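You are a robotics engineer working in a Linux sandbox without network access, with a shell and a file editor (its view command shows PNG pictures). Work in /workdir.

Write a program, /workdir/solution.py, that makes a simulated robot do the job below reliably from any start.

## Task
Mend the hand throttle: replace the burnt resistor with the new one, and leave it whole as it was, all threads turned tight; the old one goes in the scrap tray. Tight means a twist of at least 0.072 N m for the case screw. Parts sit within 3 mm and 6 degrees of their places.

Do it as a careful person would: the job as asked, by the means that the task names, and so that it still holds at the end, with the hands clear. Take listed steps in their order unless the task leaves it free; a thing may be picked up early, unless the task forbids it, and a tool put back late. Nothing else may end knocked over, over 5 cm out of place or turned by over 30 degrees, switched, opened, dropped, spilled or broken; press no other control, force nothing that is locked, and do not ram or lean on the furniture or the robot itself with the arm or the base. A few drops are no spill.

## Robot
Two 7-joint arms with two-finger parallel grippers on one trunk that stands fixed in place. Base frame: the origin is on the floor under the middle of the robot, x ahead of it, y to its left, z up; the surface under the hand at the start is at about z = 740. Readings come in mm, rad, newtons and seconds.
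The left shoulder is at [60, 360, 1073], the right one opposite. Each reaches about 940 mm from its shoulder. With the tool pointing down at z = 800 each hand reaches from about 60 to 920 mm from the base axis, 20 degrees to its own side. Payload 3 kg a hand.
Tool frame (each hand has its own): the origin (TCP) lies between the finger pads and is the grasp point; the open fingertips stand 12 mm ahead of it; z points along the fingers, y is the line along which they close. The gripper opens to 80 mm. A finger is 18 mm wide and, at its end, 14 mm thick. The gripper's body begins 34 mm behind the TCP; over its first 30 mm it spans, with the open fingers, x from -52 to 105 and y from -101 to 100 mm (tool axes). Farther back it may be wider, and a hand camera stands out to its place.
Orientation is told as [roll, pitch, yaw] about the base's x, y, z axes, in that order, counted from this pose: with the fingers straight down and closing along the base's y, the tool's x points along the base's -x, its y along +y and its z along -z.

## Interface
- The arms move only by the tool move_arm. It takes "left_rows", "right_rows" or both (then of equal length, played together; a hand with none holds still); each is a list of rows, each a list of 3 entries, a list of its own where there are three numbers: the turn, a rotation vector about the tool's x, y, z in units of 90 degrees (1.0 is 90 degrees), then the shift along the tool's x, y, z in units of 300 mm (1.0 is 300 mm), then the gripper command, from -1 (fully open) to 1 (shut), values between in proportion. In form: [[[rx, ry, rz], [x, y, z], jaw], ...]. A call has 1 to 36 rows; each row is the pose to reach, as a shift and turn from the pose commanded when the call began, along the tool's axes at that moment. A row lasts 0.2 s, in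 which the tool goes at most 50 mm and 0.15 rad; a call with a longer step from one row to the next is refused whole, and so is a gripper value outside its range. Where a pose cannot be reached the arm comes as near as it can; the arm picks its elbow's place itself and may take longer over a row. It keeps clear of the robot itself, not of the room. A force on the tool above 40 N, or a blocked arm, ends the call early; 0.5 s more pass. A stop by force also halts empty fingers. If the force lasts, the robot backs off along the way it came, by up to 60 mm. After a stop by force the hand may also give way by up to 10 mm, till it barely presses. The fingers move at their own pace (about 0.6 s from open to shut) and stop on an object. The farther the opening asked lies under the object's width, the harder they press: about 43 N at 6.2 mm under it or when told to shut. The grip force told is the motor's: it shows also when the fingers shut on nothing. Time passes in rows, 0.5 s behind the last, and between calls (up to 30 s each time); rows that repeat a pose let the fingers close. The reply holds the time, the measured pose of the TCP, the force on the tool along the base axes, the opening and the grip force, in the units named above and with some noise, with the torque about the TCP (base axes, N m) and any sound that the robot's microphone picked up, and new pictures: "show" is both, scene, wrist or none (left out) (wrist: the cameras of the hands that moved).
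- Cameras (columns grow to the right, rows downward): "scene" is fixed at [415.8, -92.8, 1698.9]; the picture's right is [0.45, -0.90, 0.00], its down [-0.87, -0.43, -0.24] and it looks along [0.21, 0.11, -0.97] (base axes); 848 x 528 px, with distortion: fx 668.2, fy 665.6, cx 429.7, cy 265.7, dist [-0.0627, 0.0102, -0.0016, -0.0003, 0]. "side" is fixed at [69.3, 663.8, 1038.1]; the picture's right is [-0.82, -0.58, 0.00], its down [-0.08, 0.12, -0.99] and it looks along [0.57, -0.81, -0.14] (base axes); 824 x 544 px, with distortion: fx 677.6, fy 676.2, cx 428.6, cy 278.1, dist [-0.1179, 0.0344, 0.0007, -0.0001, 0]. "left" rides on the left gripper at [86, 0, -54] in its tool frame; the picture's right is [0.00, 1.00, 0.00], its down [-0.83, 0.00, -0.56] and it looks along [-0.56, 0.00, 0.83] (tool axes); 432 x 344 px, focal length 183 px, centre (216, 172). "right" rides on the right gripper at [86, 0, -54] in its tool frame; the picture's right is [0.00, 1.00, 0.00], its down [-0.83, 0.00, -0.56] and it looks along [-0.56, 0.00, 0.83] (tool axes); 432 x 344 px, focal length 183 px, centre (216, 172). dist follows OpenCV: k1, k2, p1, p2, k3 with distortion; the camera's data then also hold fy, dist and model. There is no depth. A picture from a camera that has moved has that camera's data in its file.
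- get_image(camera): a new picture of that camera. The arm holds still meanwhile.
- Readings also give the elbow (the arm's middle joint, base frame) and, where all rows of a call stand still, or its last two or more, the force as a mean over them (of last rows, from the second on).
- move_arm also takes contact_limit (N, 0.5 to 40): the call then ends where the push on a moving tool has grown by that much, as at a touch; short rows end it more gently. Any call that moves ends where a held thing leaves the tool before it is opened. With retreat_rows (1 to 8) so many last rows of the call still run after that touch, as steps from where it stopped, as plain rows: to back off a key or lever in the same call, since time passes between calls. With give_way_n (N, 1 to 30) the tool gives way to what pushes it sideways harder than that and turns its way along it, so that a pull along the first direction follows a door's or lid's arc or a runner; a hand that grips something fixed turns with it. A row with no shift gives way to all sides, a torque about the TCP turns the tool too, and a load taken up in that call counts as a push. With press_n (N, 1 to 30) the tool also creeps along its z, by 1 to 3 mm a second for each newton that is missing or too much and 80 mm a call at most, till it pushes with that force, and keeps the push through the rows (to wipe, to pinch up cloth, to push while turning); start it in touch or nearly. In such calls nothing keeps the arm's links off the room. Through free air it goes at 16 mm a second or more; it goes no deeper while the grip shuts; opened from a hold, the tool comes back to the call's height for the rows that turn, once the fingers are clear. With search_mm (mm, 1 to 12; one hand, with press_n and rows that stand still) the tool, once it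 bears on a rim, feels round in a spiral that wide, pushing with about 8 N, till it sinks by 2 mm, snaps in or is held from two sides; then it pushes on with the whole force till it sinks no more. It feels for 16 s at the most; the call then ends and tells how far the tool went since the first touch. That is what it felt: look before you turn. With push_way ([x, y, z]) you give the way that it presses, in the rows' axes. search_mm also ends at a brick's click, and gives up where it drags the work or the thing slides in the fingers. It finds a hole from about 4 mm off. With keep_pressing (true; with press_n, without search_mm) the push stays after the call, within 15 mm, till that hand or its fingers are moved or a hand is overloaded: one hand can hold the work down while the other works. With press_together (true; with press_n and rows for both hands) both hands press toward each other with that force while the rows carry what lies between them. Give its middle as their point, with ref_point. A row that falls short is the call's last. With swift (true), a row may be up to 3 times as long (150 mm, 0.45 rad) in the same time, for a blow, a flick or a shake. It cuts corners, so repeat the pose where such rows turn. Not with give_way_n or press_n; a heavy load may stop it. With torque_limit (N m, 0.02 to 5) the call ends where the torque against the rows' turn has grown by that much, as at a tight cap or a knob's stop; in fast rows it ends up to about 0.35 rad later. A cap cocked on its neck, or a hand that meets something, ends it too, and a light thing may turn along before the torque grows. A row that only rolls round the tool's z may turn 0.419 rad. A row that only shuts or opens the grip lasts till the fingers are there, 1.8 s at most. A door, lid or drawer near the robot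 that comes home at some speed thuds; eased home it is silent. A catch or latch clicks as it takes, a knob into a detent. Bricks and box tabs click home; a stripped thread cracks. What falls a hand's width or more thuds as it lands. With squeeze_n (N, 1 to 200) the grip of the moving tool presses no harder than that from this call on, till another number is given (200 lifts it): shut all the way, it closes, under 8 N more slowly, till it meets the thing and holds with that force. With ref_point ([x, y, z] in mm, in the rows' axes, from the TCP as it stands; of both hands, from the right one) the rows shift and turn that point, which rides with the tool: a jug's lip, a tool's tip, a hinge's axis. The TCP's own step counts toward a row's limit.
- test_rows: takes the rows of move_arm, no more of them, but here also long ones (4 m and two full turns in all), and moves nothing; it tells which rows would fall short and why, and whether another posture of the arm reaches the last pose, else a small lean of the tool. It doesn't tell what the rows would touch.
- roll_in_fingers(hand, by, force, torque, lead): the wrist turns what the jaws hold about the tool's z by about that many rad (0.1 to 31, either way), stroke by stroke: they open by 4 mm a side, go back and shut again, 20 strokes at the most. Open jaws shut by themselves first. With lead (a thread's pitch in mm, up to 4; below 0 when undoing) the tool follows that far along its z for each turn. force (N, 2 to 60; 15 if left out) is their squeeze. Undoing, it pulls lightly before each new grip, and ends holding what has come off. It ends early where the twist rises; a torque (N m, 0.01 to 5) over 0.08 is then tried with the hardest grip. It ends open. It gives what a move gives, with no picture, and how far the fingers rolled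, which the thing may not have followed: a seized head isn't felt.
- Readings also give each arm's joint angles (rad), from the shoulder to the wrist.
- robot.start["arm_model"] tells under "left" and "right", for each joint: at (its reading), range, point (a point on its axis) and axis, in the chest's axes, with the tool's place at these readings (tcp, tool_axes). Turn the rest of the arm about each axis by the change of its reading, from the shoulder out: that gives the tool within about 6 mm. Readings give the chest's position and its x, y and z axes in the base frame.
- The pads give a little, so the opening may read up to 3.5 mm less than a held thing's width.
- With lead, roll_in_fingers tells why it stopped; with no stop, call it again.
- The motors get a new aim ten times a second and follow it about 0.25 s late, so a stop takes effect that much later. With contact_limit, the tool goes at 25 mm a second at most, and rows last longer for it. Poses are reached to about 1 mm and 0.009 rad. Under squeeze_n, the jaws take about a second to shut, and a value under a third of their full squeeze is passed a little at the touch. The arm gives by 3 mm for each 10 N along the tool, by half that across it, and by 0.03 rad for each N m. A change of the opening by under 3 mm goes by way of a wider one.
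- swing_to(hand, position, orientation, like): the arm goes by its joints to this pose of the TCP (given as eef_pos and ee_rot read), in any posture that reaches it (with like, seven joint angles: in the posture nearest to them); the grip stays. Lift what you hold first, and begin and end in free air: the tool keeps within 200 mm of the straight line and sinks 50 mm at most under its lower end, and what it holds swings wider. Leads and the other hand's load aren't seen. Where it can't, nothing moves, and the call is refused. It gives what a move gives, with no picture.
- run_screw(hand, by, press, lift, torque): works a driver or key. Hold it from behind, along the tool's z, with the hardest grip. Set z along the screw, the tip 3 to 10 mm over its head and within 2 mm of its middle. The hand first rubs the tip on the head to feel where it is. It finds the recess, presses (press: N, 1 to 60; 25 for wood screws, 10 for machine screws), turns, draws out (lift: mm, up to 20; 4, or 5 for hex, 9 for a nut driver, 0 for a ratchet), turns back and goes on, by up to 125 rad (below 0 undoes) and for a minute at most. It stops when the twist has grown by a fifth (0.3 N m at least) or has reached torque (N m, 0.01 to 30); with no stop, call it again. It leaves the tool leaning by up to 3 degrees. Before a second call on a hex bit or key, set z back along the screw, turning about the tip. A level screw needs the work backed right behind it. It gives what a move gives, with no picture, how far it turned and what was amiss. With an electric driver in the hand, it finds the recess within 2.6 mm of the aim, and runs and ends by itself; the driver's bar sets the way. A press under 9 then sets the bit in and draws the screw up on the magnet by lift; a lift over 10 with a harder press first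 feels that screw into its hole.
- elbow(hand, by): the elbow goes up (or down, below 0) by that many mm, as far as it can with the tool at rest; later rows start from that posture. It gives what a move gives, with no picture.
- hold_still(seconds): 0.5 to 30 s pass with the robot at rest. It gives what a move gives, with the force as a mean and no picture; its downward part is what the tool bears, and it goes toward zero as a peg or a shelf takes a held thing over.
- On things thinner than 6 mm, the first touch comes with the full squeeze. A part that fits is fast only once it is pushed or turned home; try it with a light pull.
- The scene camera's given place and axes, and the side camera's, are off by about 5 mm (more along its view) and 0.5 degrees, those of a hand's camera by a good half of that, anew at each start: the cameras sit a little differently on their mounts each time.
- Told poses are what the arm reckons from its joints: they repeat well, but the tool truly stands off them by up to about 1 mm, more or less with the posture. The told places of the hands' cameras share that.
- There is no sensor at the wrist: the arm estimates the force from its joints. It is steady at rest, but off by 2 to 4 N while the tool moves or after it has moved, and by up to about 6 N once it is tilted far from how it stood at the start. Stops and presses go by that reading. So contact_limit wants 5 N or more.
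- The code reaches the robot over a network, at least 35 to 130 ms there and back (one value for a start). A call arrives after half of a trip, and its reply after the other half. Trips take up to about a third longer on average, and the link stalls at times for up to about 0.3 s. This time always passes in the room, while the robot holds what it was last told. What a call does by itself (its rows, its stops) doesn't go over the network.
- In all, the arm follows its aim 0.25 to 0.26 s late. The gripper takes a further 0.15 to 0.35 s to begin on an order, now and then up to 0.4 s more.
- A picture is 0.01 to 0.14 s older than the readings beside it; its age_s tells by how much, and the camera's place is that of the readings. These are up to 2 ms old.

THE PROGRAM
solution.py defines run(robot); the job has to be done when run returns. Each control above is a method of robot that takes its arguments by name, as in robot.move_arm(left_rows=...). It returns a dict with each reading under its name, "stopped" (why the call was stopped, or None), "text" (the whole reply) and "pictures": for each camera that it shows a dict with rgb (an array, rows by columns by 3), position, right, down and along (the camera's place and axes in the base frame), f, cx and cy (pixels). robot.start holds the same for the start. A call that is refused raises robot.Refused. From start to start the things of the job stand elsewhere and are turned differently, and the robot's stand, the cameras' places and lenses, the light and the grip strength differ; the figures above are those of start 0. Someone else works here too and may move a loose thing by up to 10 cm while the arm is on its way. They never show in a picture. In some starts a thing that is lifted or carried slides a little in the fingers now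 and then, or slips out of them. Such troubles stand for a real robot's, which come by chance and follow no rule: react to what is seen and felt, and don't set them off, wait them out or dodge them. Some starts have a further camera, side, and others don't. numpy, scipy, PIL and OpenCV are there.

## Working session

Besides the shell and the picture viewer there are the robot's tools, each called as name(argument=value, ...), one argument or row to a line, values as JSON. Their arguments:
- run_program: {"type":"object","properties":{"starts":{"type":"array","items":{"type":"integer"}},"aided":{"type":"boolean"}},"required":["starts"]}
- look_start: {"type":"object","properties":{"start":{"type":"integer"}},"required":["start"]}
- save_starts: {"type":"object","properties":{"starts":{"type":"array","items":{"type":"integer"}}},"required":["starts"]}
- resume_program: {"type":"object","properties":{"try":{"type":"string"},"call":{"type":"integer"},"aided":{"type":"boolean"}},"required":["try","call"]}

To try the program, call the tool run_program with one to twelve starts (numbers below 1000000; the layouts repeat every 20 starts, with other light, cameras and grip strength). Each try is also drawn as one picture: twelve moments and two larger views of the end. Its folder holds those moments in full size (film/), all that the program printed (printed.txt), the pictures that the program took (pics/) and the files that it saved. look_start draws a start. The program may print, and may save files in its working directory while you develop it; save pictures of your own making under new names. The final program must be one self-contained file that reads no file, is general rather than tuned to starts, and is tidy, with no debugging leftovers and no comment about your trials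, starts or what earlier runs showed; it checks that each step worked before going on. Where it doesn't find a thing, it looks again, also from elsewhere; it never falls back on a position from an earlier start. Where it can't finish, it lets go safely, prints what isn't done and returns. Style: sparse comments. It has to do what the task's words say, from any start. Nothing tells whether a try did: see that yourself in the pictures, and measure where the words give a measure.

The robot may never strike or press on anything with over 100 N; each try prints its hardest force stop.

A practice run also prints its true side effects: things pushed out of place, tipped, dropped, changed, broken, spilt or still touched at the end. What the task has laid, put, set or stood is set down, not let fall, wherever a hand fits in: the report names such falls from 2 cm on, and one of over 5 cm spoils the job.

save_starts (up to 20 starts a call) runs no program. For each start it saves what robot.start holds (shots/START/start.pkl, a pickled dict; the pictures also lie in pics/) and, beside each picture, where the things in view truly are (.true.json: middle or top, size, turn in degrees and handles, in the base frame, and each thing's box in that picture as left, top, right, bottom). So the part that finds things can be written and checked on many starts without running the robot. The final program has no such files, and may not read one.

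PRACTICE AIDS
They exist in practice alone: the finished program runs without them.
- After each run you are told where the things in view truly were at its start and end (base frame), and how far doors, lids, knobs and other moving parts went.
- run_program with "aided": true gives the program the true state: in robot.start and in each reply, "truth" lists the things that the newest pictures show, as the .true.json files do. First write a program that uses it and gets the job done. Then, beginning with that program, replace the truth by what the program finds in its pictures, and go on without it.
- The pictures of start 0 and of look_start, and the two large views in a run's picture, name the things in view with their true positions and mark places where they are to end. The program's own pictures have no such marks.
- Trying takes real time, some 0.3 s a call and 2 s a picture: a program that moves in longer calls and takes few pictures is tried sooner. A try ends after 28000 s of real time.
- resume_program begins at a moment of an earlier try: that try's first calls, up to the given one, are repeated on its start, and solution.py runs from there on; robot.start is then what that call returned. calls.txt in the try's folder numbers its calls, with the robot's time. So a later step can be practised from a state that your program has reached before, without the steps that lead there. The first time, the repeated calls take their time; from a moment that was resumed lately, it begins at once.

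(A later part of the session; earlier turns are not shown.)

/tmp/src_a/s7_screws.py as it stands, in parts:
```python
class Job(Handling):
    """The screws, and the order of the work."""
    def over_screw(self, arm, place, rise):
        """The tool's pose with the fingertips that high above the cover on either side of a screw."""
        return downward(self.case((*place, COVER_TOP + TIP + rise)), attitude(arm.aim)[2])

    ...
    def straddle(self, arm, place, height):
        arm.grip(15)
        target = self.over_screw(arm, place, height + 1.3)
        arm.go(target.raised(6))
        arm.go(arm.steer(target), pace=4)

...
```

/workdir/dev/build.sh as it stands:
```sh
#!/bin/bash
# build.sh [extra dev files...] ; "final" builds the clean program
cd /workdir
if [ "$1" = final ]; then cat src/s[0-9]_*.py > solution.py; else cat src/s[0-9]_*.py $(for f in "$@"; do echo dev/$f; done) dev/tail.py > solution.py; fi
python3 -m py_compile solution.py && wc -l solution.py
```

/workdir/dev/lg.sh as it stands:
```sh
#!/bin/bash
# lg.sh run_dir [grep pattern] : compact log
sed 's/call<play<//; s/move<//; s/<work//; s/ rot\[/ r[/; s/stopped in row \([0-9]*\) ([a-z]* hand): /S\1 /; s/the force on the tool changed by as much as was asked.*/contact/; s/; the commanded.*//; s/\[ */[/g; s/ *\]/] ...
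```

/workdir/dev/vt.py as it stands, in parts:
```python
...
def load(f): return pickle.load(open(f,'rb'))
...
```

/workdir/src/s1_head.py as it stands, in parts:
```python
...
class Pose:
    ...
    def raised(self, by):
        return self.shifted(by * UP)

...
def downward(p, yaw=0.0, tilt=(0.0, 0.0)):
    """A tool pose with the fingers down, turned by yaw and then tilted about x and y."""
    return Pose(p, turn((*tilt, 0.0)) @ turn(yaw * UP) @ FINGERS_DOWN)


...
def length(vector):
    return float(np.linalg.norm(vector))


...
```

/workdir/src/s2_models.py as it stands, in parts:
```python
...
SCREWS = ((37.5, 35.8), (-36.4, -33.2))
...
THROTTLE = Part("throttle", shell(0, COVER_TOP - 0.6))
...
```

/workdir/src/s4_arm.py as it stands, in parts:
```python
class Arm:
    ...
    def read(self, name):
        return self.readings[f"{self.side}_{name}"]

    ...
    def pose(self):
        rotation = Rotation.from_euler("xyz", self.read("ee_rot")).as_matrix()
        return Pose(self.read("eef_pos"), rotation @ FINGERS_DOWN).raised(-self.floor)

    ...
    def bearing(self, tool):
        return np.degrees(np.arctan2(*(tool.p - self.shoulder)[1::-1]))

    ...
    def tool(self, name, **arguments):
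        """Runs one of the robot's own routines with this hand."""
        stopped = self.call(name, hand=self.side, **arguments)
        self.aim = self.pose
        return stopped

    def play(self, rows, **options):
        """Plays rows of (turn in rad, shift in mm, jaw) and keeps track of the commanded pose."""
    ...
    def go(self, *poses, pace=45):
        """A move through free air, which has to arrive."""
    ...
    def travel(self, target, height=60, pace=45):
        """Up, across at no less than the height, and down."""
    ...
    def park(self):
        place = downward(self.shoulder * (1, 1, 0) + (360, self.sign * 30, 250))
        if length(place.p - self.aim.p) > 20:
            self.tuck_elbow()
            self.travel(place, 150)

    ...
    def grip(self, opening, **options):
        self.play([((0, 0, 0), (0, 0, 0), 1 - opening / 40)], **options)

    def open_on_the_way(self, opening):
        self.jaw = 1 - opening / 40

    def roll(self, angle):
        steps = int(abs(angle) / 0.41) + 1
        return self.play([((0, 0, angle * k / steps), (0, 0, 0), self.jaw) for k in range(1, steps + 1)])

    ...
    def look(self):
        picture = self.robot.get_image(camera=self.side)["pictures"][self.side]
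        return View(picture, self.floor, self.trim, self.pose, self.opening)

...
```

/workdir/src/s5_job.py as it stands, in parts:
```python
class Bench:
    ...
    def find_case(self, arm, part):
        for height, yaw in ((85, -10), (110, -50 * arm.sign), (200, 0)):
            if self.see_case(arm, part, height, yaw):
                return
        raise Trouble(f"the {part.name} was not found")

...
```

```bash
cd /workdir && cat > dev/mkres.py <<'E'
import pickle,sys,re,numpy as np
run,n=sys.argv[1],int(sys.argv[2])
V=[d for d in pickle.load(open(f'/workdir/runs/{run}/views.pkl','rb')) if d['n']<=n]
out='\n\ndef _restore(job):\n'
for side in ('left','right'):
    d=[d for d in V if d['side']==side][-1]
    out+=f"    job.{side}.floor = {d['floor']:.3f}; job.{side}.trim[:] = {np.round(d['trim'],3).tolist()}; job.{side}.aim = job.{side}.pose\n"
for l in open(f'/workdir/runs/{run}/log.txt'):
    m=re.match(r"  FIT see_case\S* \['(case|throttle)'\] \[(\d+)\] \[(.*?)\] r\S+ p\S+ y(\S+) m(\S+)",l)
    if m and int(m[2])<=n and float(m[5])>.5: c=([float(x) for x in m[3].split()],float(m[4]))
out+=f"    job.case = level{c}\n"
open('/workdir/dev/res.py','w').write(out); print(out)
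E
python3 dev/mkres.py 021_start10 156
cat > dev/e17.py <<'E'

def run(robot):
    job = Job(robot); _restore(job); a = job.left
    def truth(tag):
        v = a.look()
        print(tag, "op%.1f gf%.0f" % (a.opening, a.read("grip_force")), a.pose.p.round(1), np.round(a.read("force"), 1), [(t["centre"], t["yaw"]) for t in v.truth if t["name"] == "case screw" and length((np.array(t["centre"]) - a.pose.p)[:2]) < 20])
    a.go(a.aim.raised(30))
    for place in SCREWS:
        job.find_case(a, THROTTLE)
        a.open_on_the_way(15); a.travel(job.over_screw(a, place, 14), 55)
        job.straddle(a, place, 4.7); truth("straddle")
        a.grip(0, squeeze_n=200); truth("shut")
        a.roll(-1.2); truth("-1.2")
        a.roll(1.2); truth("+1.2")
        a.roll(-2); truth("-2")
        a.grip(15); a.roll(2); a.grip(0)
        a.play([((0,0,0),(0,0,-1.5),1)]); truth("pull1.5")
        a.roll(-1.2); truth("-1.2")
        a.play([((0,0,0),(0,0,-1.5),1)]); truth("pull3")
        a.roll(-1.2); truth("-1.2")
        a.grip(15); truth("open"); a.go(a.aim.raised(20))
    job.left.park()
    a = job.right
    def show(tag):
        print(tag, np.array(a.read("elbow")).round(), np.round(a.read("joint angles"), 2))
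    for k in range(4):
        a.travel(downward((480, 66, 85), -10)); a.travel(downward((498, -153, 70), 80)); a.travel(downward((510, -170, 70), -10)); a.travel(downward((480, -74, 200), 0))
    show("before")
    for k in range(2):
        j = list(a.read("joint angles")); j[6] += float(np.radians(a.bearing(a.aim))) - j[0] - j[2]; j[0], j[2], j[4] = float(np.radians(a.bearing(a.aim))), 0.0, 0.0
        a.tool("swing_to", position=a.read("eef_pos"), orientation=a.read("ee_rot"), like=j); show("swing")
    a.tool("swing_to", position=[420, -390, 996], orientation=[0, 0, 0], like=[-0.08, -0.45, 0, 2.75, 0, 0.85, -0.08]); show("swing park")
    a.travel(downward((480, -74, 200), 0)); show("back")
    a.tool("elbow", by=100); show("elbow")
E
dev/build.sh res.py e17.py
```

```text
def _restore(job):
    job.left.floor = 746.208; job.left.trim[:] = [3.469, 2.854, -3.884, 0.178, -0.16, 0.063]; job.left.aim = job.left.pose
    job.right.floor = 746.299; job.right.trim[:] = [0.0, 0.0, 0.0, 0.0, 0.0, 0.0]; job.right.aim = job.right.pose
    job.case = level([443.49, 75.51, 0.0], 0.7)

1436 solution.py
```

resume_program(
  try="021_start10",
  call=156,
  aided=true,
)

```text
start 10: the program ran to its end; ended at 437 s after 83 calls; force stops 1, the hardest at 47 N; side effects: none; picture: runs/022_start10/film.png
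truly, at the start (base frame, mm): new resistor middle [402.0, 166.0, 752.0], turned 73.0 degrees; wiper trigger middle [475.0, 91.0, 760.0], turned -90.0 degrees; throttle cover middle [455.0, 71.0, 767.0], turned -90.0 degrees; case screw middle [477.0, 111.0, 771.0], turned -90.0 degrees; case screw middle [403.0, 42.0, 771.0], turned -90.0 degrees; scrap tray inside top [427.0, -118.0, 750.0], turned 179.0 degrees; stubby screwdriver middle [458.0, 371.0, 794.0], turned 76.0 degrees; throttle leaflet middle [794.0, -26.0, 873.0], turned -103.0 degrees; scrap tray middle [427.0, -118.0, 757.0], turned 179.0 degrees; throttle work board middle [440.0, 75.0, 760.0], turned -90.0 degrees; throttle case middle [449.0, 71.0, 757.0], turned -90.0 degrees
truly, at the end (base frame, mm): new resistor middle [389.0, 121.0, 753.0], turned 73.0 degrees; wiper trigger middle [463.0, 42.0, 760.0], turned -100.0 degrees; throttle cover middle [442.0, 22.0, 767.0], turned -90.0 degrees; case screw middle [465.0, 62.0, 776.0], turned 171.0 degrees; case screw middle [390.0, -6.0, 776.0], turned -95.0 degrees; scrap tray inside top [414.0, -164.0, 750.0], turned 179.0 degrees; stubby screwdriver middle [446.0, 324.0, 794.0], turned 25.0 degrees; throttle case middle [437.0, 22.0, 757.0], turned -91.0 degrees; scrap tray middle [414.0, -164.0, 757.0], turned 179.0 degrees; throttle work board middle [428.0, 28.0, 760.0], turned -90.0 degrees; throttle leaflet middle [794.0, -26.0, 873.0], turned -103.0 degrees
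straddle op15.2 gf0 [481.  111.3  47.5] [-0.6 -1.4 -0.2] [([480.0, 112.0, 776.0], -32.0)]
shut op7.4 gf32 [481.2 111.6  47.4] [ 0.1  0.  -0.9] [([480.0, 112.0, 776.0], -33.0)]
-1.2 op7.8 gf32 [480.8 112.3  47.4] [ 1.  -0.2 -0.3] [([480.0, 112.0, 776.0], -33.0)]
+1.2 op7.8 gf32 [481.4 112.1  46.9] [ 0.6 -0.6  0.8] [([481.0, 112.0, 776.0], -102.0)]
-2 op7.8 gf32 [481.2 112.1  48. ] [-0.1  0.6  0.4] [([480.0, 111.0, 776.0], 13.0)]
pull1.5 op7.7 gf32 [480.7 111.9  48.5] [-0.9  0.6 -1.8] [([480.0, 112.0, 777.0], 12.0)]
-1.2 op7.7 gf32 [481.1 112.4  48.5] [ 0.8 -0.5 -2.1] [([480.0, 112.0, 777.0], 81.0)]
pull3 op7.7 gf32 [481.1 112.1  49.8] [ 0.4 -0.4 -1.4] [([480.0, 112.0, 779.0], 81.0)]
-1.2 op7.4 gf32 [481.5 112.4  50.3] [ 0.2 -1.3 -1.7] [([480.0, 112.0, 778.0], 151.0)]
open op15.3 gf0 [481.5 112.4  50.3] [ 0.2 -1.7 -1.6] [([479.0, 112.0, 776.0], 164.0)]
straddle op14.7 gf0 [406.9  42.4  47.2] [ 1.4 -1.  -0.3] [([406.0, 43.0, 776.0], 62.0)]
shut op7.8 gf32 [407.2  42.6  47.2] [ 1.4 -0.7  0. ] [([406.0, 42.0, 776.0], 62.0)]
-1.2 op7.7 gf32 [406.7  41.9  48.1] [0.  0.1 1.8] [([406.0, 43.0, 776.0], 63.0)]
+1.2 op7.7 gf32 [406.3  42.3  47.8] [-0.3 -0.2 -1.9] [([407.0, 42.0, 775.0], -6.0)]
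-2 op7.7 gf32 [406.8  42.   48.3] [ 0.7 -1.5  2.8] [([405.0, 43.0, 776.0], 109.0)]
pull1.5 op7.8 gf31 [406.8  42.1  48.7] [-0.1 -0.5 -0.9] [([406.0, 42.0, 778.0], 119.0)]
-1.2 op7.8 gf31 [406.3  42.1  48.9] [ 1.3 -1.5 -0.2] [([406.0, 42.0, 778.0], -172.0)]
pull3 op7.8 gf32 [406.5  42.3  50.1] [ 0.5 -0.9 -0.8] [([406.0, 42.0, 779.0], -172.0)]
-1.2 op7.8 gf32 [407.1  43.9  50.4] [ 1.2 -0.5  1. ] [([406.0, 44.0, 778.0], -104.0)]
open op14.8 gf0 [407.2  44.   50.4] [ 1.4 -0.3  0.9] [([406.0, 45.0, 776.0], -104.0)]
before [ 151. -311. 1383.] [ 0.1   0.07  0.5   2.34 -0.04  0.74  0.63]
swing [ 145. -303. 1383.] [0.56 0.06 0.04 2.34 0.   0.74 0.6 ]
swing [ 145. -303. 1383.] [0.56 0.06 0.04 2.34 0.   0.74 0.6 ]
swing park [ -10. -355. 1392.] [-0.08 -0.47 -0.01  2.76  0.    0.86 -0.08]
back [ 150. -309. 1383.] [ 0.18  0.07  0.42  2.35 -0.05  0.74  0.64]
elbow [ 149. -310. 1383.] [ 0.18  0.07  0.42  2.35 -0.05  0.73  0.64]
```

```bash
cd /workdir && dev/lg.sh 022_start10 | grep -B3 -A3 "stops so" | cut -c1-330; for s in 0 1 7 8 11 12 13 14 15 16 18; do grep "FIT lifted" runs/021_start$s/log.txt | sed 's/.* m\([0-9.]*\) .*/\1/' | tr '\n' ' '; echo -n "| "; done; echo; dev/lg.sh 021_start18 | awk '/= undo_screws/{f=1} f' | grep -v "FIT" | sed 's/new \[.*; cover/cover/; s/burnt.*//' | cut -c1-200 | head -60
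```

```text
VIEW 58 truth<run<run new [403, 167, 753] y73 t13; trigger [480, 91, 760] y-98 t2; cover [459, 71, 767] y-92; screw [482, 111, 776] y160; screw [406, 45, 776] y-104; case [452, 71, 757] y-92; tray [430, -117, 757] y179; screwdriver [461, 372, 794] y54 t87
#59 374.9 l go<run p[407.2 44. 50.6] r[0.6 0.4 127.8] F[1.5 -0.2 0.9] op14.8 gf0 q3 -1.31 q7 2.07 ['left hand out of reach, approached as far as the arm can: row 1 (row 1: joint 7 at its end (1 is at the shoulder); short by 20.0 mm and 0.017 rad)']
#60 375.6 l go<travel p[407. 44.6 65.6] r[0.6 0.4 127.8] F[1.1 -0.5 -2.9] op14.8 gf0 q3 -1.39 q7 2.08 ['left hand out of reach, approached as far as the arm can: row 1 (row 1: joint 7 at its end (1 is at the shoulder); short by 25.0 mm and 0.0 rad)']
#61 381.4 l call<tool<tuck_elbow<park<run p[388.4 122.6 56.6] r[-38.2 21.7 -147.6] F[0.3 1. -1.] op14.8 gf0 q3 0.37 q7 -1.18 ['stops so far: 1, the hardest at 47 N', 'stopped (left hand): the force on the tool passed its limit at 47 N (the readings are from after the stop)
#62 386.8 l go<travel p[422. 387.3 253.] r[0.4 0.6 0.] F[0.6 -1.2 -1.] op14.8 gf0 q3 0.02 q7 -0.08 ['stops so far: 1, the hardest at 47 N']
#63 391.1 r go<travel p[479.4 65. 85.4] r[0. 0. -10.1] F[1.2 -1. 0.4] op80.0 gf0 q3 0.18 q7 1.07 ['stops so far: 1, the hardest at 47 N']
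#64 394.2 r go<travel p[497.7 -153.6 70.4] r[0.1 -0.2 80.] F[1. -1.1 1.7] op80.0 gf0 q3 0.41 q7 -0.71 ['stops so far: 1, the hardest at 47 N']
#65 397.2 r go<travel p[509.9 -171.2 70.5] r[0.3 -0.1 -10.3] F[-0.7 -0.4 0.9] op80.0 gf0 q3 0.11 q7 0.64 ['stops so far: 1, the hardest at 47 N']
#66 398.9 r go<travel p[480.1 -74.8 199.6] r[-0.2 0. -0.1] F[-0.2 -2.5 1.9] op80.0 gf0 q3 0.25 q7 0.62 ['stops so far: 1, the hardest at 47 N']
#67 400.9 r go<travel p[479.2 66.1 85.2] r[-0.1 0. -10.] F[-0.7 -1. 1.8] op80.0 gf0 q3 0.24 q7 1.11 ['stops so far: 1, the hardest at 47 N']
#68 404.1 r go<travel p[498. -153.2 70.] r[0. 0. 80.] F[0.6 -0.8 1.6] op80.0 gf0 q3 0.47 q7 -0.67 ['stops so far: 1, the hardest at 47 N']
#69 407.1 r go<travel p[510.3 -170.8 70.6] r[0.1 -0.1 -10.] F[-0.3 1.3 1.7] op80.0 gf0 q3 0.17 q7 0.67 ['stops so far: 1, the hardest at 47 N']
#70 408.9 r go<travel p[479.5 -74.1 200.4] r[-0.2 -0.1 0.] F[0.9 -3.6 1.2] op80.0 gf0 q3 0.32 q7 0.62 ['stops so far: 1, the hardest at 47 N']
#71 410.8 r go<travel p[479.2 66.6 85.3] r[-0.1 0. -9.9] F[0. -0.9 1.3] op80.0 gf0 q3 0.29 q7 1.13 ['stops so far: 1, the hardest at 47 N']
#72 413.9 r go<travel p[497.5 -153.3 70.2] r[0.1 -0.1 80.3] F[-0.1 -1. 1.7] op80.0 gf0 q3 0.52 q7 -0.64 ['stops so far: 1, the hardest at 47 N']
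#73 417.2 r go<travel p[510.3 -170.6 70.2] r[0.3 0. -10.1] F[0. -0.3 0.4] op80.0 gf0 q3 0.25 q7 0.71 ['stops so far: 1, the hardest at 47 N']
#74 419.1 r go<travel p[479.4 -73.3 199.9] r[-0.3 0.1 -0.2] F[0.9 -1. -0.3] op80.0 gf0 q3 0.42 q7 0.64 ['stops so far: 1, the hardest at 47 N']
#75 421.3 r go<travel p[479.5 65.7 84.7] r[0. 0.1 -10.] F[1.3 0. 1.6] op80.0 gf0 q3 0.36 q7 1.18 ['stops so far: 1, the hardest at 47 N']
#76 424.4 r go<travel p[497.8 -153.2 70.8] r[0.1 0. 80.4] F[1.6 -0.5 0.8] op80.0 gf0 q3 0.62 q7 -0.58 ['stops so far: 1, the hardest at 47 N']
#77 427.4 r go<travel p[510.3 -170.3 70.5] r[0. -0.1 -10.3] F[-0.3 1.2 2.1] op80.0 gf0 q3 0.30 q7 0.76 ['stops so far: 1, the hardest at 47 N']
#78 429.3 r go<travel p[479.8 -73.5 200.3] r[0.1 0.2 0.] F[0.9 -1. 0.7] op80.0 gf0 q3 0.50 q7 0.63 ['stops so far: 1, the hardest at 47 N']
#79 430.8 r call<tool<run<run p[480.2 -73.5 201.] r[0.2 0.2 0.] F[0.7 -0.8 0.5] op80.0 gf0 q3 0.04 q7 0.59 ['stops so far: 1, the hardest at 47 N']
#80 431.6 r call<tool<run<run p[480.2 -73.6 200.8] r[0.2 0.2 0.] F[1.4 -1. 1.5] op80.0 gf0 q3 0.04 q7 0.60 ['stops so far: 1, the hardest at 47 N']
#81 433.6 r call<tool<run<run p[420.1 -390.4 250.] r[0.2 0.2 -0.1] F[2.3 0.3 1.3] op80.0 gf0 q3 -0.01 q7 -0.08 ['stops so far: 1, the hardest at 47 N']
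#82 436.1 r go<travel p[479.7 -73.5 199.8] r[-0.3 -0.1 0.] F[0.4 0.2 0.7] op80.0 gf0 q3 0.42 q7 0.64 ['stops so far: 1, the hardest at 47 N']
#83 437.0 r call<tool<run<run p[479.5 -73.9 200.] r[-0.3 -0.2 0.] F[0.8 -0.5 1.] op80.0 gf0 q3 0.42 q7 0.64 ['right hand out of reach, approached as far as the arm can: row 1', 'stops so far: 1, the hardest at 47 N']
0.44 0.44 | 0.58 0.53 | 0.53 0.35 | 0.58 0.48 | 0.58 0.44 | 0.64 0.40 | 0.56 0.39 | 0.69 0.43 | 0.78 0.42 | 0.61 0.44 | 0.58 0.48 | 
 = undo_screws t=233 #93
#94 234.4 l go<travel p[769. 21.7 84.7] r[-0.1 0.3 -10.] F[0. -1.8 -0.5] op80.1 gf0 q3 0.13 q7 0.32 
VIEW 95 look_at<see_case<measure<locate cover [756, 21, 767] y-89; screw [778, 61, 776] y-31; screw [704, -9, 776] y-27; 
 = see_case throttle True t=234 #95
#96 237.8 l go<travel p[753.6 5.5 89.5] r[0.2 0.1 -99.4] F[1.6 -0.7 -1.9] op80.1 gf0 q3 0.36 q7 -1.12 
VIEW 97 look_at<measure<locate<bring cover [756, 21, 767] y-89; screw [778, 61, 776] y-31; screw [704, -9, 776] y-27; 
#98 240.8 l go<travel p[767.8 19. 89.1] r[0.1 0.1 -9.1] F[-1.4 -2.5 -1.2] op80.1 gf0 q3 0.11 q7 0.33 
VIEW 99 look_at<measure<locate<bring cover [756, 21, 767] y-89; screw [778, 61, 776] y-31; screw [704, -9, 776] y-27; 
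 SPOT measure<locate cover [([734.0, 19.0], 0, 0.75), ([776.0, -29.0], 158, 0.71)]
 SPOT measure<locate cover [([740.0, 25.0], 0, 1.04), ([773.0, -26.0], 172, 0.73)]
 SPOT measure<locate cover [([731.0, 28.0], 0, 0.99), ([770.0, -20.0], 172, 0.72)]
 = measure cover [739.47 25.94 0.] r0.0 p0.0 y1.24 m0.88 t=241 #99
 = choose_grip cover [736.85 -2.7 33.5] [0. -0. 8.] w39 t=241 #99
#100 244.0 l go<travel p[777.2 126.3 199.7] r[-0.2 -0.1 0.8] F[1.3 -1.9 -2.3] op80.1 gf0 q3 0.08 q7 0.35 
VIEW 101 look_at<overview<free_place<bring cover [756, 21, 767] y-89; screw [778, 61, 776] y-31; screw [704, -9, 776] y-27; 
#102 246.7 l go<travel p[782.2 55.2 150.1] r[0. 0.1 -59.1] F[0.7 -0.2 0.1] op80.1 gf0 q3 0.23 q7 -0.55 
VIEW 103 look_at<free_place<bring<take_cover_off cover [756, 21, 767] y-89; screw [778, 61, 776] y-31; screw [704, -9, 776] y-27; 
 = free_place cover [749.47 165.94 -13.] r0.0 p0.0 y0.76 t=247 #103
#104 249.9 l go<travel p[737.3 -3. 63.4] r[0.1 0. 8.2] F[0.4 -1.2 -2.8] op46.0 gf0 q3 0.08 q7 0.68 
#105 250.7 l go<pinch p[736.8 -2.9 48.3] r[0.1 -0.1 8.2] F[-0.7 -0.6 -2.9] op46.0 gf0 q3 0.08 q7 0.68 
#106 252.7 l feel<pinch p[737.1 -2.3 33.] r[0.1 -0.1 8.2] F[-0.7 0.2 -0.8] op46.0 gf0 q3 0.08 q7 0.67 
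 = feel -0.31 t=253 #106
#107 254.4 l grip<pinch<pick p[736.7 -2.1 32.9] r[0.2 -0.1 8.2] F[-0.1 1.3 -1.8] op38.9 gf27 q3 0.08 q7 0.68 
 = pinch t=254 #107
#108 255.6 l go<pick p[736.7 -2.5 51.1] r[0.2 -0.1 8.2] F[-0.1 -1.2 -4.4] op38.9 gf26 q3 0.08 q7 0.67 
 = pick cover t=256 #108
VIEW 109 lifted<bring<take_cover_off<run cover [756, 21, 785] y-89; screw [778, 61, 789] y-32; screw [705, -8, 789] y-28; 
#110 258.1 l go<travel p[746.8 137.6 50.3] r[0.1 -0.1 8.2] F[0.8 -0.5 -0.5] op0.0 gf21 q3 0.07 q7 0.50 ['S5 the held thing left the tool
 TROUBLE set_down the cover slipped out of the fingers
#111 259.2 l grip<let_go<release p[746.8 137.5 50.3] r[0.1 -0.1 8.2] F[0.5 -0.3 -0.2] op46.0 gf0 q3 0.07 q7 0.50 
#112 260.4 l go<let_go p[746.4 137.4 75.3] r[0.1 -0.1 8.2] F[0.9 -1.4 -3.4] op46.0 gf0 q3 0.07 q7 0.50 
 = recover t=260 #112
#113 261.8 l go<travel p[768.3 22.2 84.8] r[0.2 0.3 -9.3] F[-1.2 -0.4 -0.9] op80.1 gf0 q3 0.13 q7 0.33 
VIEW 114 look_at<see_case<find_case<measure cover [761, 118, 757] y-92 t6; screw [784, 158, 759] y-35 t6; screw [709, 92, 760] y-32 t6; 
 = see_case case True t=262 #114
#115 265.1 l go<travel p[762.9 146.8 89.9] r[0.1 0.1 -99.8] F[0.1 -2.5 -1.] op80.1 gf0 q3 0.38 q7 -1.26 
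VIEW 116 look_at<measure<locate<bring cover [761, 118, 757] y-92 t6; screw [784, 158, 759] y-35 t6; screw [709, 92, 760] y-32 t6; 
#117 268.2 l go<travel p[779.8 159.2 89.8] r[-0.3 -0.2 -9.4] F[-1.2 -0.4 -3.1] op80.1 gf0 q3 0.10 q7 0.15 
VIEW 118 look_at<measure<locate<bring cover [761, 118, 757] y-92 t6; screw [784, 158, 759] y-35 t6; screw [709, 92, 760] y-32 t6; 
 SPOT measure<locate cover [([750.0, 121.0], 0, 0.65), ([768.0, 58.0], 150, 0.61)]
 SPOT measure<locate cover [([741.0, 127.0], -8, 0.82), ([768.0, 67.0], 150, 0.55)]
 SPOT measure<locate cover [([735.0, 130.0], -8, 0.76), ([783.0, 118.0], 172, 0.5)]
#119 272.6 l go<travel p[758.1 104.3 89.9] r[0.1 0. -99.6] F[2.5 -0.8 -2.6] op80.1 gf0 q3 0.37 q7 -1.21 
VIEW 120 look_at<measure<locate<bring cover [761, 118, 757] y-92 t6; screw [784, 158, 759] y-35 t6; screw [709, 92, 760] y-32 t6; 
#121 275.6 l go<travel p[774.5 116.1 89.9] r[0. 0. -9.3] F[-0.3 -1.8 -2.1] op80.1 gf0 q3 0.09 q7 0.21 
VIEW 122 look_at<measure<locate<bring cover [761, 118, 757] y-92 t6; screw [784, 158, 759] y-35 t6; screw [709, 92, 760] y-32 t6; 
 = measure cover [746.41 122.35 -11.36] r-4.2 p-4.4 y-1.91 m0.86 t=276 #122
 = choose_grip cover [739.82 96.45 23.79] [-4. -4. 5.] w39 t=276 #122
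#123 277.4 l go<travel p[778.1 175.9 199.6] r[-0.3 0. 0.3] F[1.7 -2.8 -0.9] op80.1 gf0 q3 0.06 q7 0.28 
VIEW 124 look_at<overview<free_place<bring cover [761, 118, 757] y-92 t6; screw [784, 158, 759] y-35 t6; screw [709, 92, 760] y-32 t6; 
#125 280.1 l go<travel p[781.6 79.4 150.1] r[-0.1 -0.1 -59.7] F[0. -2.5 -0.1] op80.1 gf0 q3 0.23 q7 -0.59 
VIEW 126 look_at<free_place<bring<take_cover_off cover [761, 118, 757] y-92 t6; screw [784, 158, 759] y-35 t6; screw [709, 92, 760] y-32 t6; 
 TROUBLE free_place there is no room to lay the cover down
 TROUBLE bring there is no room to lay the cover down
 TROUBLE take_cover_off there is no room to lay the cover down
#127 284.5 l go<travel p[421.1 390.5 249.8] r[0.2 0. -0.1] F[0.6 -1.9 -1.7] op80.1 gf0 q3 0.07 q7 -0.11 
 = clear_hands t=284 #127
```

```bash
cd /workdir && cat > dev/ev.py <<'E'
import sys,re,pickle,numpy as np
short={'get_ready':'rdy','undo_screws':'undo','take_cover_off':'COVOFF','take_trigger_out':'TRGOUT','scrap_burnt':'SCRAP','fit_new':'NEW','put_back':'BACK','tighten_screws':'TIGHT','set_trigger':'settrg'}
for run in sys.argv[1:]:
    out=[]
    for l in open(f'/workdir/runs/{run}/log.txt'):
        l=l.rstrip()
        m=re.match(r'  = (\w+) ?(.*?) t=(\d+) #(\d+)',l)
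        if m:
            if m[1] in short: out.append(f"{short[m[1]]}@{m[3]}")
            elif m[1]=='pick': out.append('pick-'+m[2].split()[0][:4]+'#'+m[4])
            elif m[1]=='has_slid' and 'True' in m[2]: out.append('slid#'+m[4])
            elif m[1] in('lower','see_case','see_tray') and 'False' in m[2]: out.append(m[1]+'-NO#'+m[4])
            elif m[1]=='measure' and float(m[2].split(' m')[-1])<0.65: out.append(f"weak-{m[2][:4]}{m[2].split(' m')[-1]}#{m[4]}")
            elif m[1]=='tighten_by_hand' and 'False' in m[2]: out.append('hand-NO')
            elif m[1]=='tighten_with_driver': out.append('drv')
        elif 'TROUBLE' in l:
            t=' '.join(l.split()[2:])[:70]
            if not out or out[-1]!='!'+t: out.append('!'+t)
        elif l.startswith('#') and re.search(r"left the tool|leant|out of reach|passed its limit|blocked|sound|thud|crack",l):
            out.append('['+l.split()[0]+' '+','.join(sorted(set(re.findall(r"left the tool|leant|out of reach|joint \d|passed its limit|blocked|thud|crack|click",l))))+']')
        elif l.startswith('Traceback'): out.append('CRASH')
    print(run[4:],' '.join(out))
E
python3 dev/ev.py 021_start{0,1,7,8,11,12,13,14,15,16}; grep -c "joint 7" runs/019_*/log.txt runs/021_*/log.txt | grep -v ":0"
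```

```text
start0 rdy@62 undo@248 pick-cove#116 COVOFF@295 settrg@305 pick-trig#153 TRGOUT@354 pick-burn#192 SCRAP@405 pick-new#217 NEW@461 pick-trig#250 BACK@510 pick-cove#283 lower-NO#288 !the cover did not go all the way down [#305 left the tool] !the cover slipped out of the fingers pick-cove#318 BACK@604 TIGHT@799 settrg@809
start1 rdy@60 undo@238 pick-cove#112 COVOFF@286 settrg@296 pick-trig#149 TRGOUT@344 !the fingers did not close on what they should pick-burn#205 SCRAP@417 pick-new#230 NEW@475 pick-trig#264 BACK@524 pick-cove#297 BACK@568 hand-NO hand-NO !a screw could not be brought up to its twist
start7 rdy@60 undo@230 pick-cove#108 COVOFF@269 settrg@278 pick-trig#145 TRGOUT@327 pick-burn#184 SCRAP@376 pick-new#212 slid#214 lower-NO#221 lower-NO#227 lower-NO#234 pick-new#256 NEW@493 pick-trig#289 BACK@542 pick-cove#323 BACK@584 hand-NO !a screw could not be brought up to its twist
start8 rdy@61 undo@230 pick-cove#108 COVOFF@269 settrg@278 pick-trig#145 TRGOUT@325 pick-burn#187 see_tray-NO#199 pick-burn#208 SCRAP@416 pick-new#237 pick-new#256 NEW@505 pick-trig#289 BACK@554 pick-cove#322 BACK@596 hand-NO hand-NO !a screw could not be brought up to its twist
start11 rdy@62 undo@245 pick-cove#112 COVOFF@297 settrg@307 pick-trig#149 TRGOUT@358 pick-burn#186 SCRAP@413 pick-new#218 NEW@477 pick-trig#251 BACK@527 pick-cove#284 BACK@574 TIGHT@772 settrg@782
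start12 rdy@60 undo@245 pick-cove#115 COVOFF@290 settrg@299 pick-trig#152 slid#156 lower-NO#156 !the trigger did not go all the way down TRGOUT@351 pick-burn#193 SCRAP@404 weak-new 0.42#217 pick-new#234 pick-new#252 NEW@513 pick-trig#285 BACK@562 pick-cove#318 BACK@606 TIGHT@810 settrg@821
start13 rdy@61 undo@238 pick-cove#108 COVOFF@280 settrg@290 pick-trig#147 slid#149 TRGOUT@344 pick-burn#188 SCRAP@395 pick-new#212 NEW@453 pick-trig#246 slid#248 BACK@506 pick-cove#282 BACK@551 TIGHT@748 settrg@759
start14 rdy@64 undo@236 pick-cove#108 COVOFF@277 settrg@288 pick-trig#145 slid#147 TRGOUT@339 pick-burn#190 pick-burn#211 SCRAP@437 pick-new#240 NEW@497 pick-trig#274 BACK@547 pick-cove#307 BACK@591 TIGHT@784 settrg@794
start15 rdy@63 undo@237 pick-cove#113 COVOFF@285 settrg@296 pick-trig#150 TRGOUT@341 pick-burn#190 pick-burn#211 weak-burn0.58#222 SCRAP@438 pick-new#240 pick-new#258 NEW@529 pick-trig#292 BACK@577 pick-cove#325 BACK@621 TIGHT@867 settrg@878
start16 rdy@64 undo@238 pick-cove#108 COVOFF@279 settrg@289 pick-trig#145 TRGOUT@337 pick-burn#187 pick-burn#204 SCRAP@425 pick-new#229 NEW@484 pick-trig#262 BACK@533 pick-cove#295 BACK@578 TIGHT@803 settrg@814
```

```bash
cd /workdir; ls; wc -l src/*; cat dev/build.sh; cat src/s1_head.py src/s2_models.py
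```

```text
__pycache__
dev
log.txt
m0.png
m1.png
m2.png
m3.png
m4.png
mont.py
pics
runs
shots
solution.py
src
start0
z.png
  166 src/s1_head.py
   66 src/s2_models.py
  239 src/s3_view.py
  222 src/s4_arm.py
  187 src/s5_job.py
  238 src/s6_parts.py
  208 src/s7_screws.py
 1326 total
#!/bin/bash
# build.sh [extra dev files...] ; "final" builds the clean program
cd /workdir
if [ "$1" = final ]; then cat src/s[0-9]_*.py > solution.py; else cat src/s[0-9]_*.py $(for f in "$@"; do echo dev/$f; done) dev/tail.py > solution.py; fi
python3 -m py_compile solution.py && wc -l solution.py
"""Mends the hand throttle: opens it, swaps the resistor, closes it and tightens its screws."""
from contextlib import suppress
from dataclasses import dataclass
from itertools import chain, product

import cv2
import numpy as np
from scipy.optimize import least_squares
from scipy.spatial.transform import Rotation

UP = np.array([0.0, 0.0, 1.0])
FINGERS_DOWN = np.diag([-1.0, 1.0, -1.0])


class Trouble(Exception):
    """A step that could not be done."""


class Miss(Trouble):
    """A move that went wrong and may be tried again."""


class Pose:
    """A rigid frame. Calling it maps points from that frame to its parent."""

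    def __init__(self, p=(0, 0, 0), R=None):
        self.p = np.array(p, float)
        self.R = np.eye(3) if R is None else np.array(R, float)

    def __call__(self, points):
        return np.asarray(points, float) @ self.R.T + self.p

    def __mul__(self, other):
        return Pose(self(other.p), self.R @ other.R)

    @property
    def inverse(self):
        return Pose(-self.p @ self.R, self.R.T)

    @property
    def yaw(self):
        return np.degrees(np.arctan2(self.R[1, 0], self.R[0, 0]))

    @property
    def lean(self):
        return np.degrees(np.arccos(min(1.0, abs(self.R[2, 2]))))

    def shifted(self, by):
        return Pose(self.p + by, self.R)

    def raised(self, by):
        return self.shifted(by * UP)

    def nudged(self, step):
        """Shifts (mm) and turns (degrees) along and about the frame's own axes."""
        return self * Pose(step[:3], turn(step[3:]))


def turn(degrees):
    return Rotation.from_rotvec(np.radians(degrees)).as_matrix()


def level(p, yaw=0.0):
    return Pose(p, turn(yaw * UP))


def downward(p, yaw=0.0, tilt=(0.0, 0.0)):
    """A tool pose with the fingers down, turned by yaw and then tilted about x and y."""
    return Pose(p, turn((*tilt, 0.0)) @ turn(yaw * UP) @ FINGERS_DOWN)


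def attitude(tool):
    """The two tilt angles and the yaw from which downward builds this tool pose."""
    axis = np.cross(-UP, tool.R[:, 2])
    tilt = axis * tool.lean / max(length(axis), 1e-9)
    return np.array([tilt[0], tilt[1], Pose(R=turn(tilt).T @ tool.R @ FINGERS_DOWN).yaw])


def wrap(degrees, period=360):
    return (degrees + period / 2) % period - period / 2


def length(vector):
    return float(np.linalg.norm(vector))


def near(pose, others):
    return any(length((pose.p - other.p)[:2]) < 12 for other in others)


def circle(x, y, radius, corners=20):
    angles = np.arange(corners) * 2 * np.pi / corners
    return np.column_stack([x + radius * np.cos(angles), y + radius * np.sin(angles)])


def slot(start, end, radius):
    return np.vstack([circle(*start, radius, 12), circle(*end, radius, 12)])


def rectangle(x0, x1, y0, y1):
    return np.array([(x0, y0), (x1, y0), (x1, y1), (x0, y1)], float)


def rounded(x, y, radius):
    return np.vstack([circle(a * (x - radius), b * (y - radius), radius, 16) for a, b in product((-1, 1), repeat=2)])


def prism(outline, *heights):
    return np.array([(x, y, z) for z in heights for x, y in outline], float)


def lathe(*rings):
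    """A round piece, from its (height, radius) pairs."""
    return np.vstack([prism(circle(0, 0, radius), z) for z, radius in rings])


def rod(x0, x1, radius):
    return lathe((x0, radius), (x1, radius))[:, [2, 0, 1]]


def rim(outline, z, step=3.0):
    """Points along a closed outline."""
    sides = [np.linspace(a, b, int(length(np.subtract(b, a)) / step) + 2) for a, b in zip(outline, np.roll(outline, -1, 0))]
    return prism(np.vstack(sides), z)


@dataclass(eq=False)
class Grip:
    """Where the tool is when it holds a part, and how wide the part is there."""
    tool: Pose
    width: float
    fitting: bool = True


@dataclass(eq=False)
class Part:
    """A thing's shape as convex pieces with their colours, and how it lies, is gripped and is fitted."""
    name: str
    pieces: list
    rest: float = 0.0
    period: float = 360
    slack: tuple = (20, 20, 20, 30, 30, 30)
    grips: tuple = ()
    home: Pose = None
    probes: tuple = ()
    heights: tuple = (0,)
    viewing_height: float = 70

    def __post_init__(self):
        self.corners = np.vstack([corners for corners, _ in self.pieces])
        self.middle = (self.corners.min(0) + self.corners.max(0)) / 2

    def flat(self, pose):
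        return level((*pose.p[:2], self.rest), pose.yaw)

    def lies_on_board(self, pose):
        return abs(pose.p[2] - self.rest) < 0.1 and pose.lean < 0.1

    def in_hand(self, tool, pose):
        """The part's pose in the tool's frame. A rod's top is taken to be the side that faces the palm."""
        held = tool.inverse * pose
        if self.period == 180:
            axis = held.R[:, 0]
            side = np.cross(axis, UP) / length(axis[:2])
            held.R = np.column_stack([axis, side, np.cross(axis, side)])
        return held


# Lengths are in mm and heights count from the top of the work board.
BOARD_TOP = 746.0
TIP = 12.0
CARRY = 31.0
MARGIN = 7.5
FINGER = (prism(rectangle(-10, 10, -1, 15), -9, TIP),
          np.vstack([prism(rectangle(-11, 11, 5, 17), -2), prism(rectangle(-14, 14, 12, 32), -36)]))
PALM = prism(rectangle(-52, 105, -101, 100), -34)
MOUNT_SPREAD = (3, 3, 4, 0.4, 0.4, 0.4)
CALIBRATION_VIEWS = ((-170, 85, 10, 50), (-90, 75, 45, -40), (50, 110, 0, -60), (0, 85, 25, 0))

# The throttle's own frame: x from the handle to the head, y to the trigger's side.
OUTLINES = ([(27, -44.6), (83.1, -46.1), (91.3, -38), (91.3, 37.3), (83.3, 45.5), (29.2, 45.5), (25.8, 42.3), (25.4, -4.2)],
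            [(27, -44.6), (25.4, -4.2), (-52.2, -16.5), (-60.3, -24.7), (-60.3, -48.2), (-50.8, -55.1)])
WORK_AREA = rectangle(-190, 190, -440, 440)
OUTLINE = np.array(OUTLINES[0] + OUTLINES[1][2:])
SEAM, COVER_TOP, HEAD_TOP = 13.0, 29.0, 33.0
SCREWS = ((37.5, 35.8), (-36.4, -33.2))
PITCH, THREAD = 0.8, 5.0
TWIST = 0.09
PIVOT = level((38.3, 11.7, 3.0), -2.0)
SEAT = level((71.5, 0.0, 13.6), 90.0)
STOP_TOP = 17.0
CASE_TOPS = np.vstack([rim(OUTLINE, SEAM), *(prism(circle(*place, 6.5), 23) for place in SCREWS),
                       prism(circle(*PIVOT.p[:2], 2), 22), *(rim(rectangle(65, 78, y - 1, y + 1), STOP_TOP) for y in (-27, 27))])
BLADE = ((-6, 0.5), (-20, 1.5), (-32.1, 5), (-41.3, 12.7))
BLADE_PINCH = downward((-39.5, 11.2, 12 + TIP), -40)


def shell(bottom, top):
    return [(prism(outline, bottom, top), "green") for outline in OUTLINES]


THROTTLE = Part("throttle", shell(0, COVER_TOP - 0.6))
CASE = Part("case", shell(0, SEAM) + [(rod(-72, -59, 5) + (0, -37.1, 7.2), "black")]
            + [(prism(circle(*place, 6.5), 3, 23), None) for place in SCREWS])
COVER = Part("cover", shell(SEAM, COVER_TOP - 0.6), rest=-SEAM, home=Pose(), heights=(0, 13, 22), viewing_height=90,
             grips=(Grip(downward((-3, -28.6, COVER_TOP - 7.5 + TIP), 7.5), 38.6),),
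             probes=[((*place, COVER_TOP), 15) for place in SCREWS])
TRIGGER = Part("trigger", [(lathe((0, 7.25), (22.4, 7.25)), "black")]
               + [(prism(slot(start, end, 3.15), 0.5, 17.5), "black") for start, end in zip(BLADE, BLADE[1:])]
               + [(prism(np.vstack([circle(5, -0.7, 3), circle(34.9, -5, 4)]), 20.2, 21.7), "copper")],
               home=PIVOT, heights=(0, 10), grips=(Grip(downward((-22, 2.3, 11.5 + TIP), 170.3), 6.2),),
               probes=[(PIVOT((0, 0, 22.4)), 0)])

BY_THE_ENDS = Grip(downward((0, 0, TIP - 0.5), 90), 49.0)
BY_THE_SIDES = tuple(Grip(downward((x, 0, TIP - 3)), 11.8, fitting=False) for x in (-3, 14, -14))
RESISTOR = dict(rest=6.4, period=180, slack=(20, 20, 20, 0, 30, 30), home=SEAT, heights=(0, 7, 15), probes=[(SEAT((0, 0, 6)), 0)])
NEW = Part("new resistor", [(rod(-21, 21, 5.9), "white"), (rod(-25, -21, 6.3), "warm"), (rod(21, 25, 6.3), "warm")],
           grips=(BY_THE_ENDS, *BY_THE_SIDES), **RESISTOR)
BURNT = Part("burnt resistor", [(rod(-25, -8, 6.1), "brown"), (rod(8, 25, 6.1), "brown"), (rod(-8, 8, 6.1), "black")],
             grips=(*BY_THE_SIDES, BY_THE_ENDS), **RESISTOR)

TRAY = Part("scrap tray", [(np.vstack([prism(rounded(51, 38, 6), 0), prism(rounded(54.8, 42, 8), 20.2)]), "red")],
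            period=180, slack=(20, 20, 0, 0, 0, 30), viewing_height=100)
TRAY_FLOOR = 4.0

# The screwdriver's frame has its origin at the tip.
DRIVER = Part("screwdriver", [(lathe((80, 16.5), (90, 16.5), (95, 12), (97, 6)), "yellow"),
                              (lathe((49, 10), (64, 15), (80, 16.5)), "black")], period=1)
DRIVER_TIP = [(lathe((0, 1), (3, 2.5), (12, 2.5)), "black"), (lathe((12, 2.5), (42, 2.5)), None)]
DRIVER_GRIP = Grip(downward((0, 0, 74)), 32.0)
BLOCK_TOP = 35.0
BLOCK_HOLE = [(lathe((BLOCK_TOP, 3.3)), "dark")]
```

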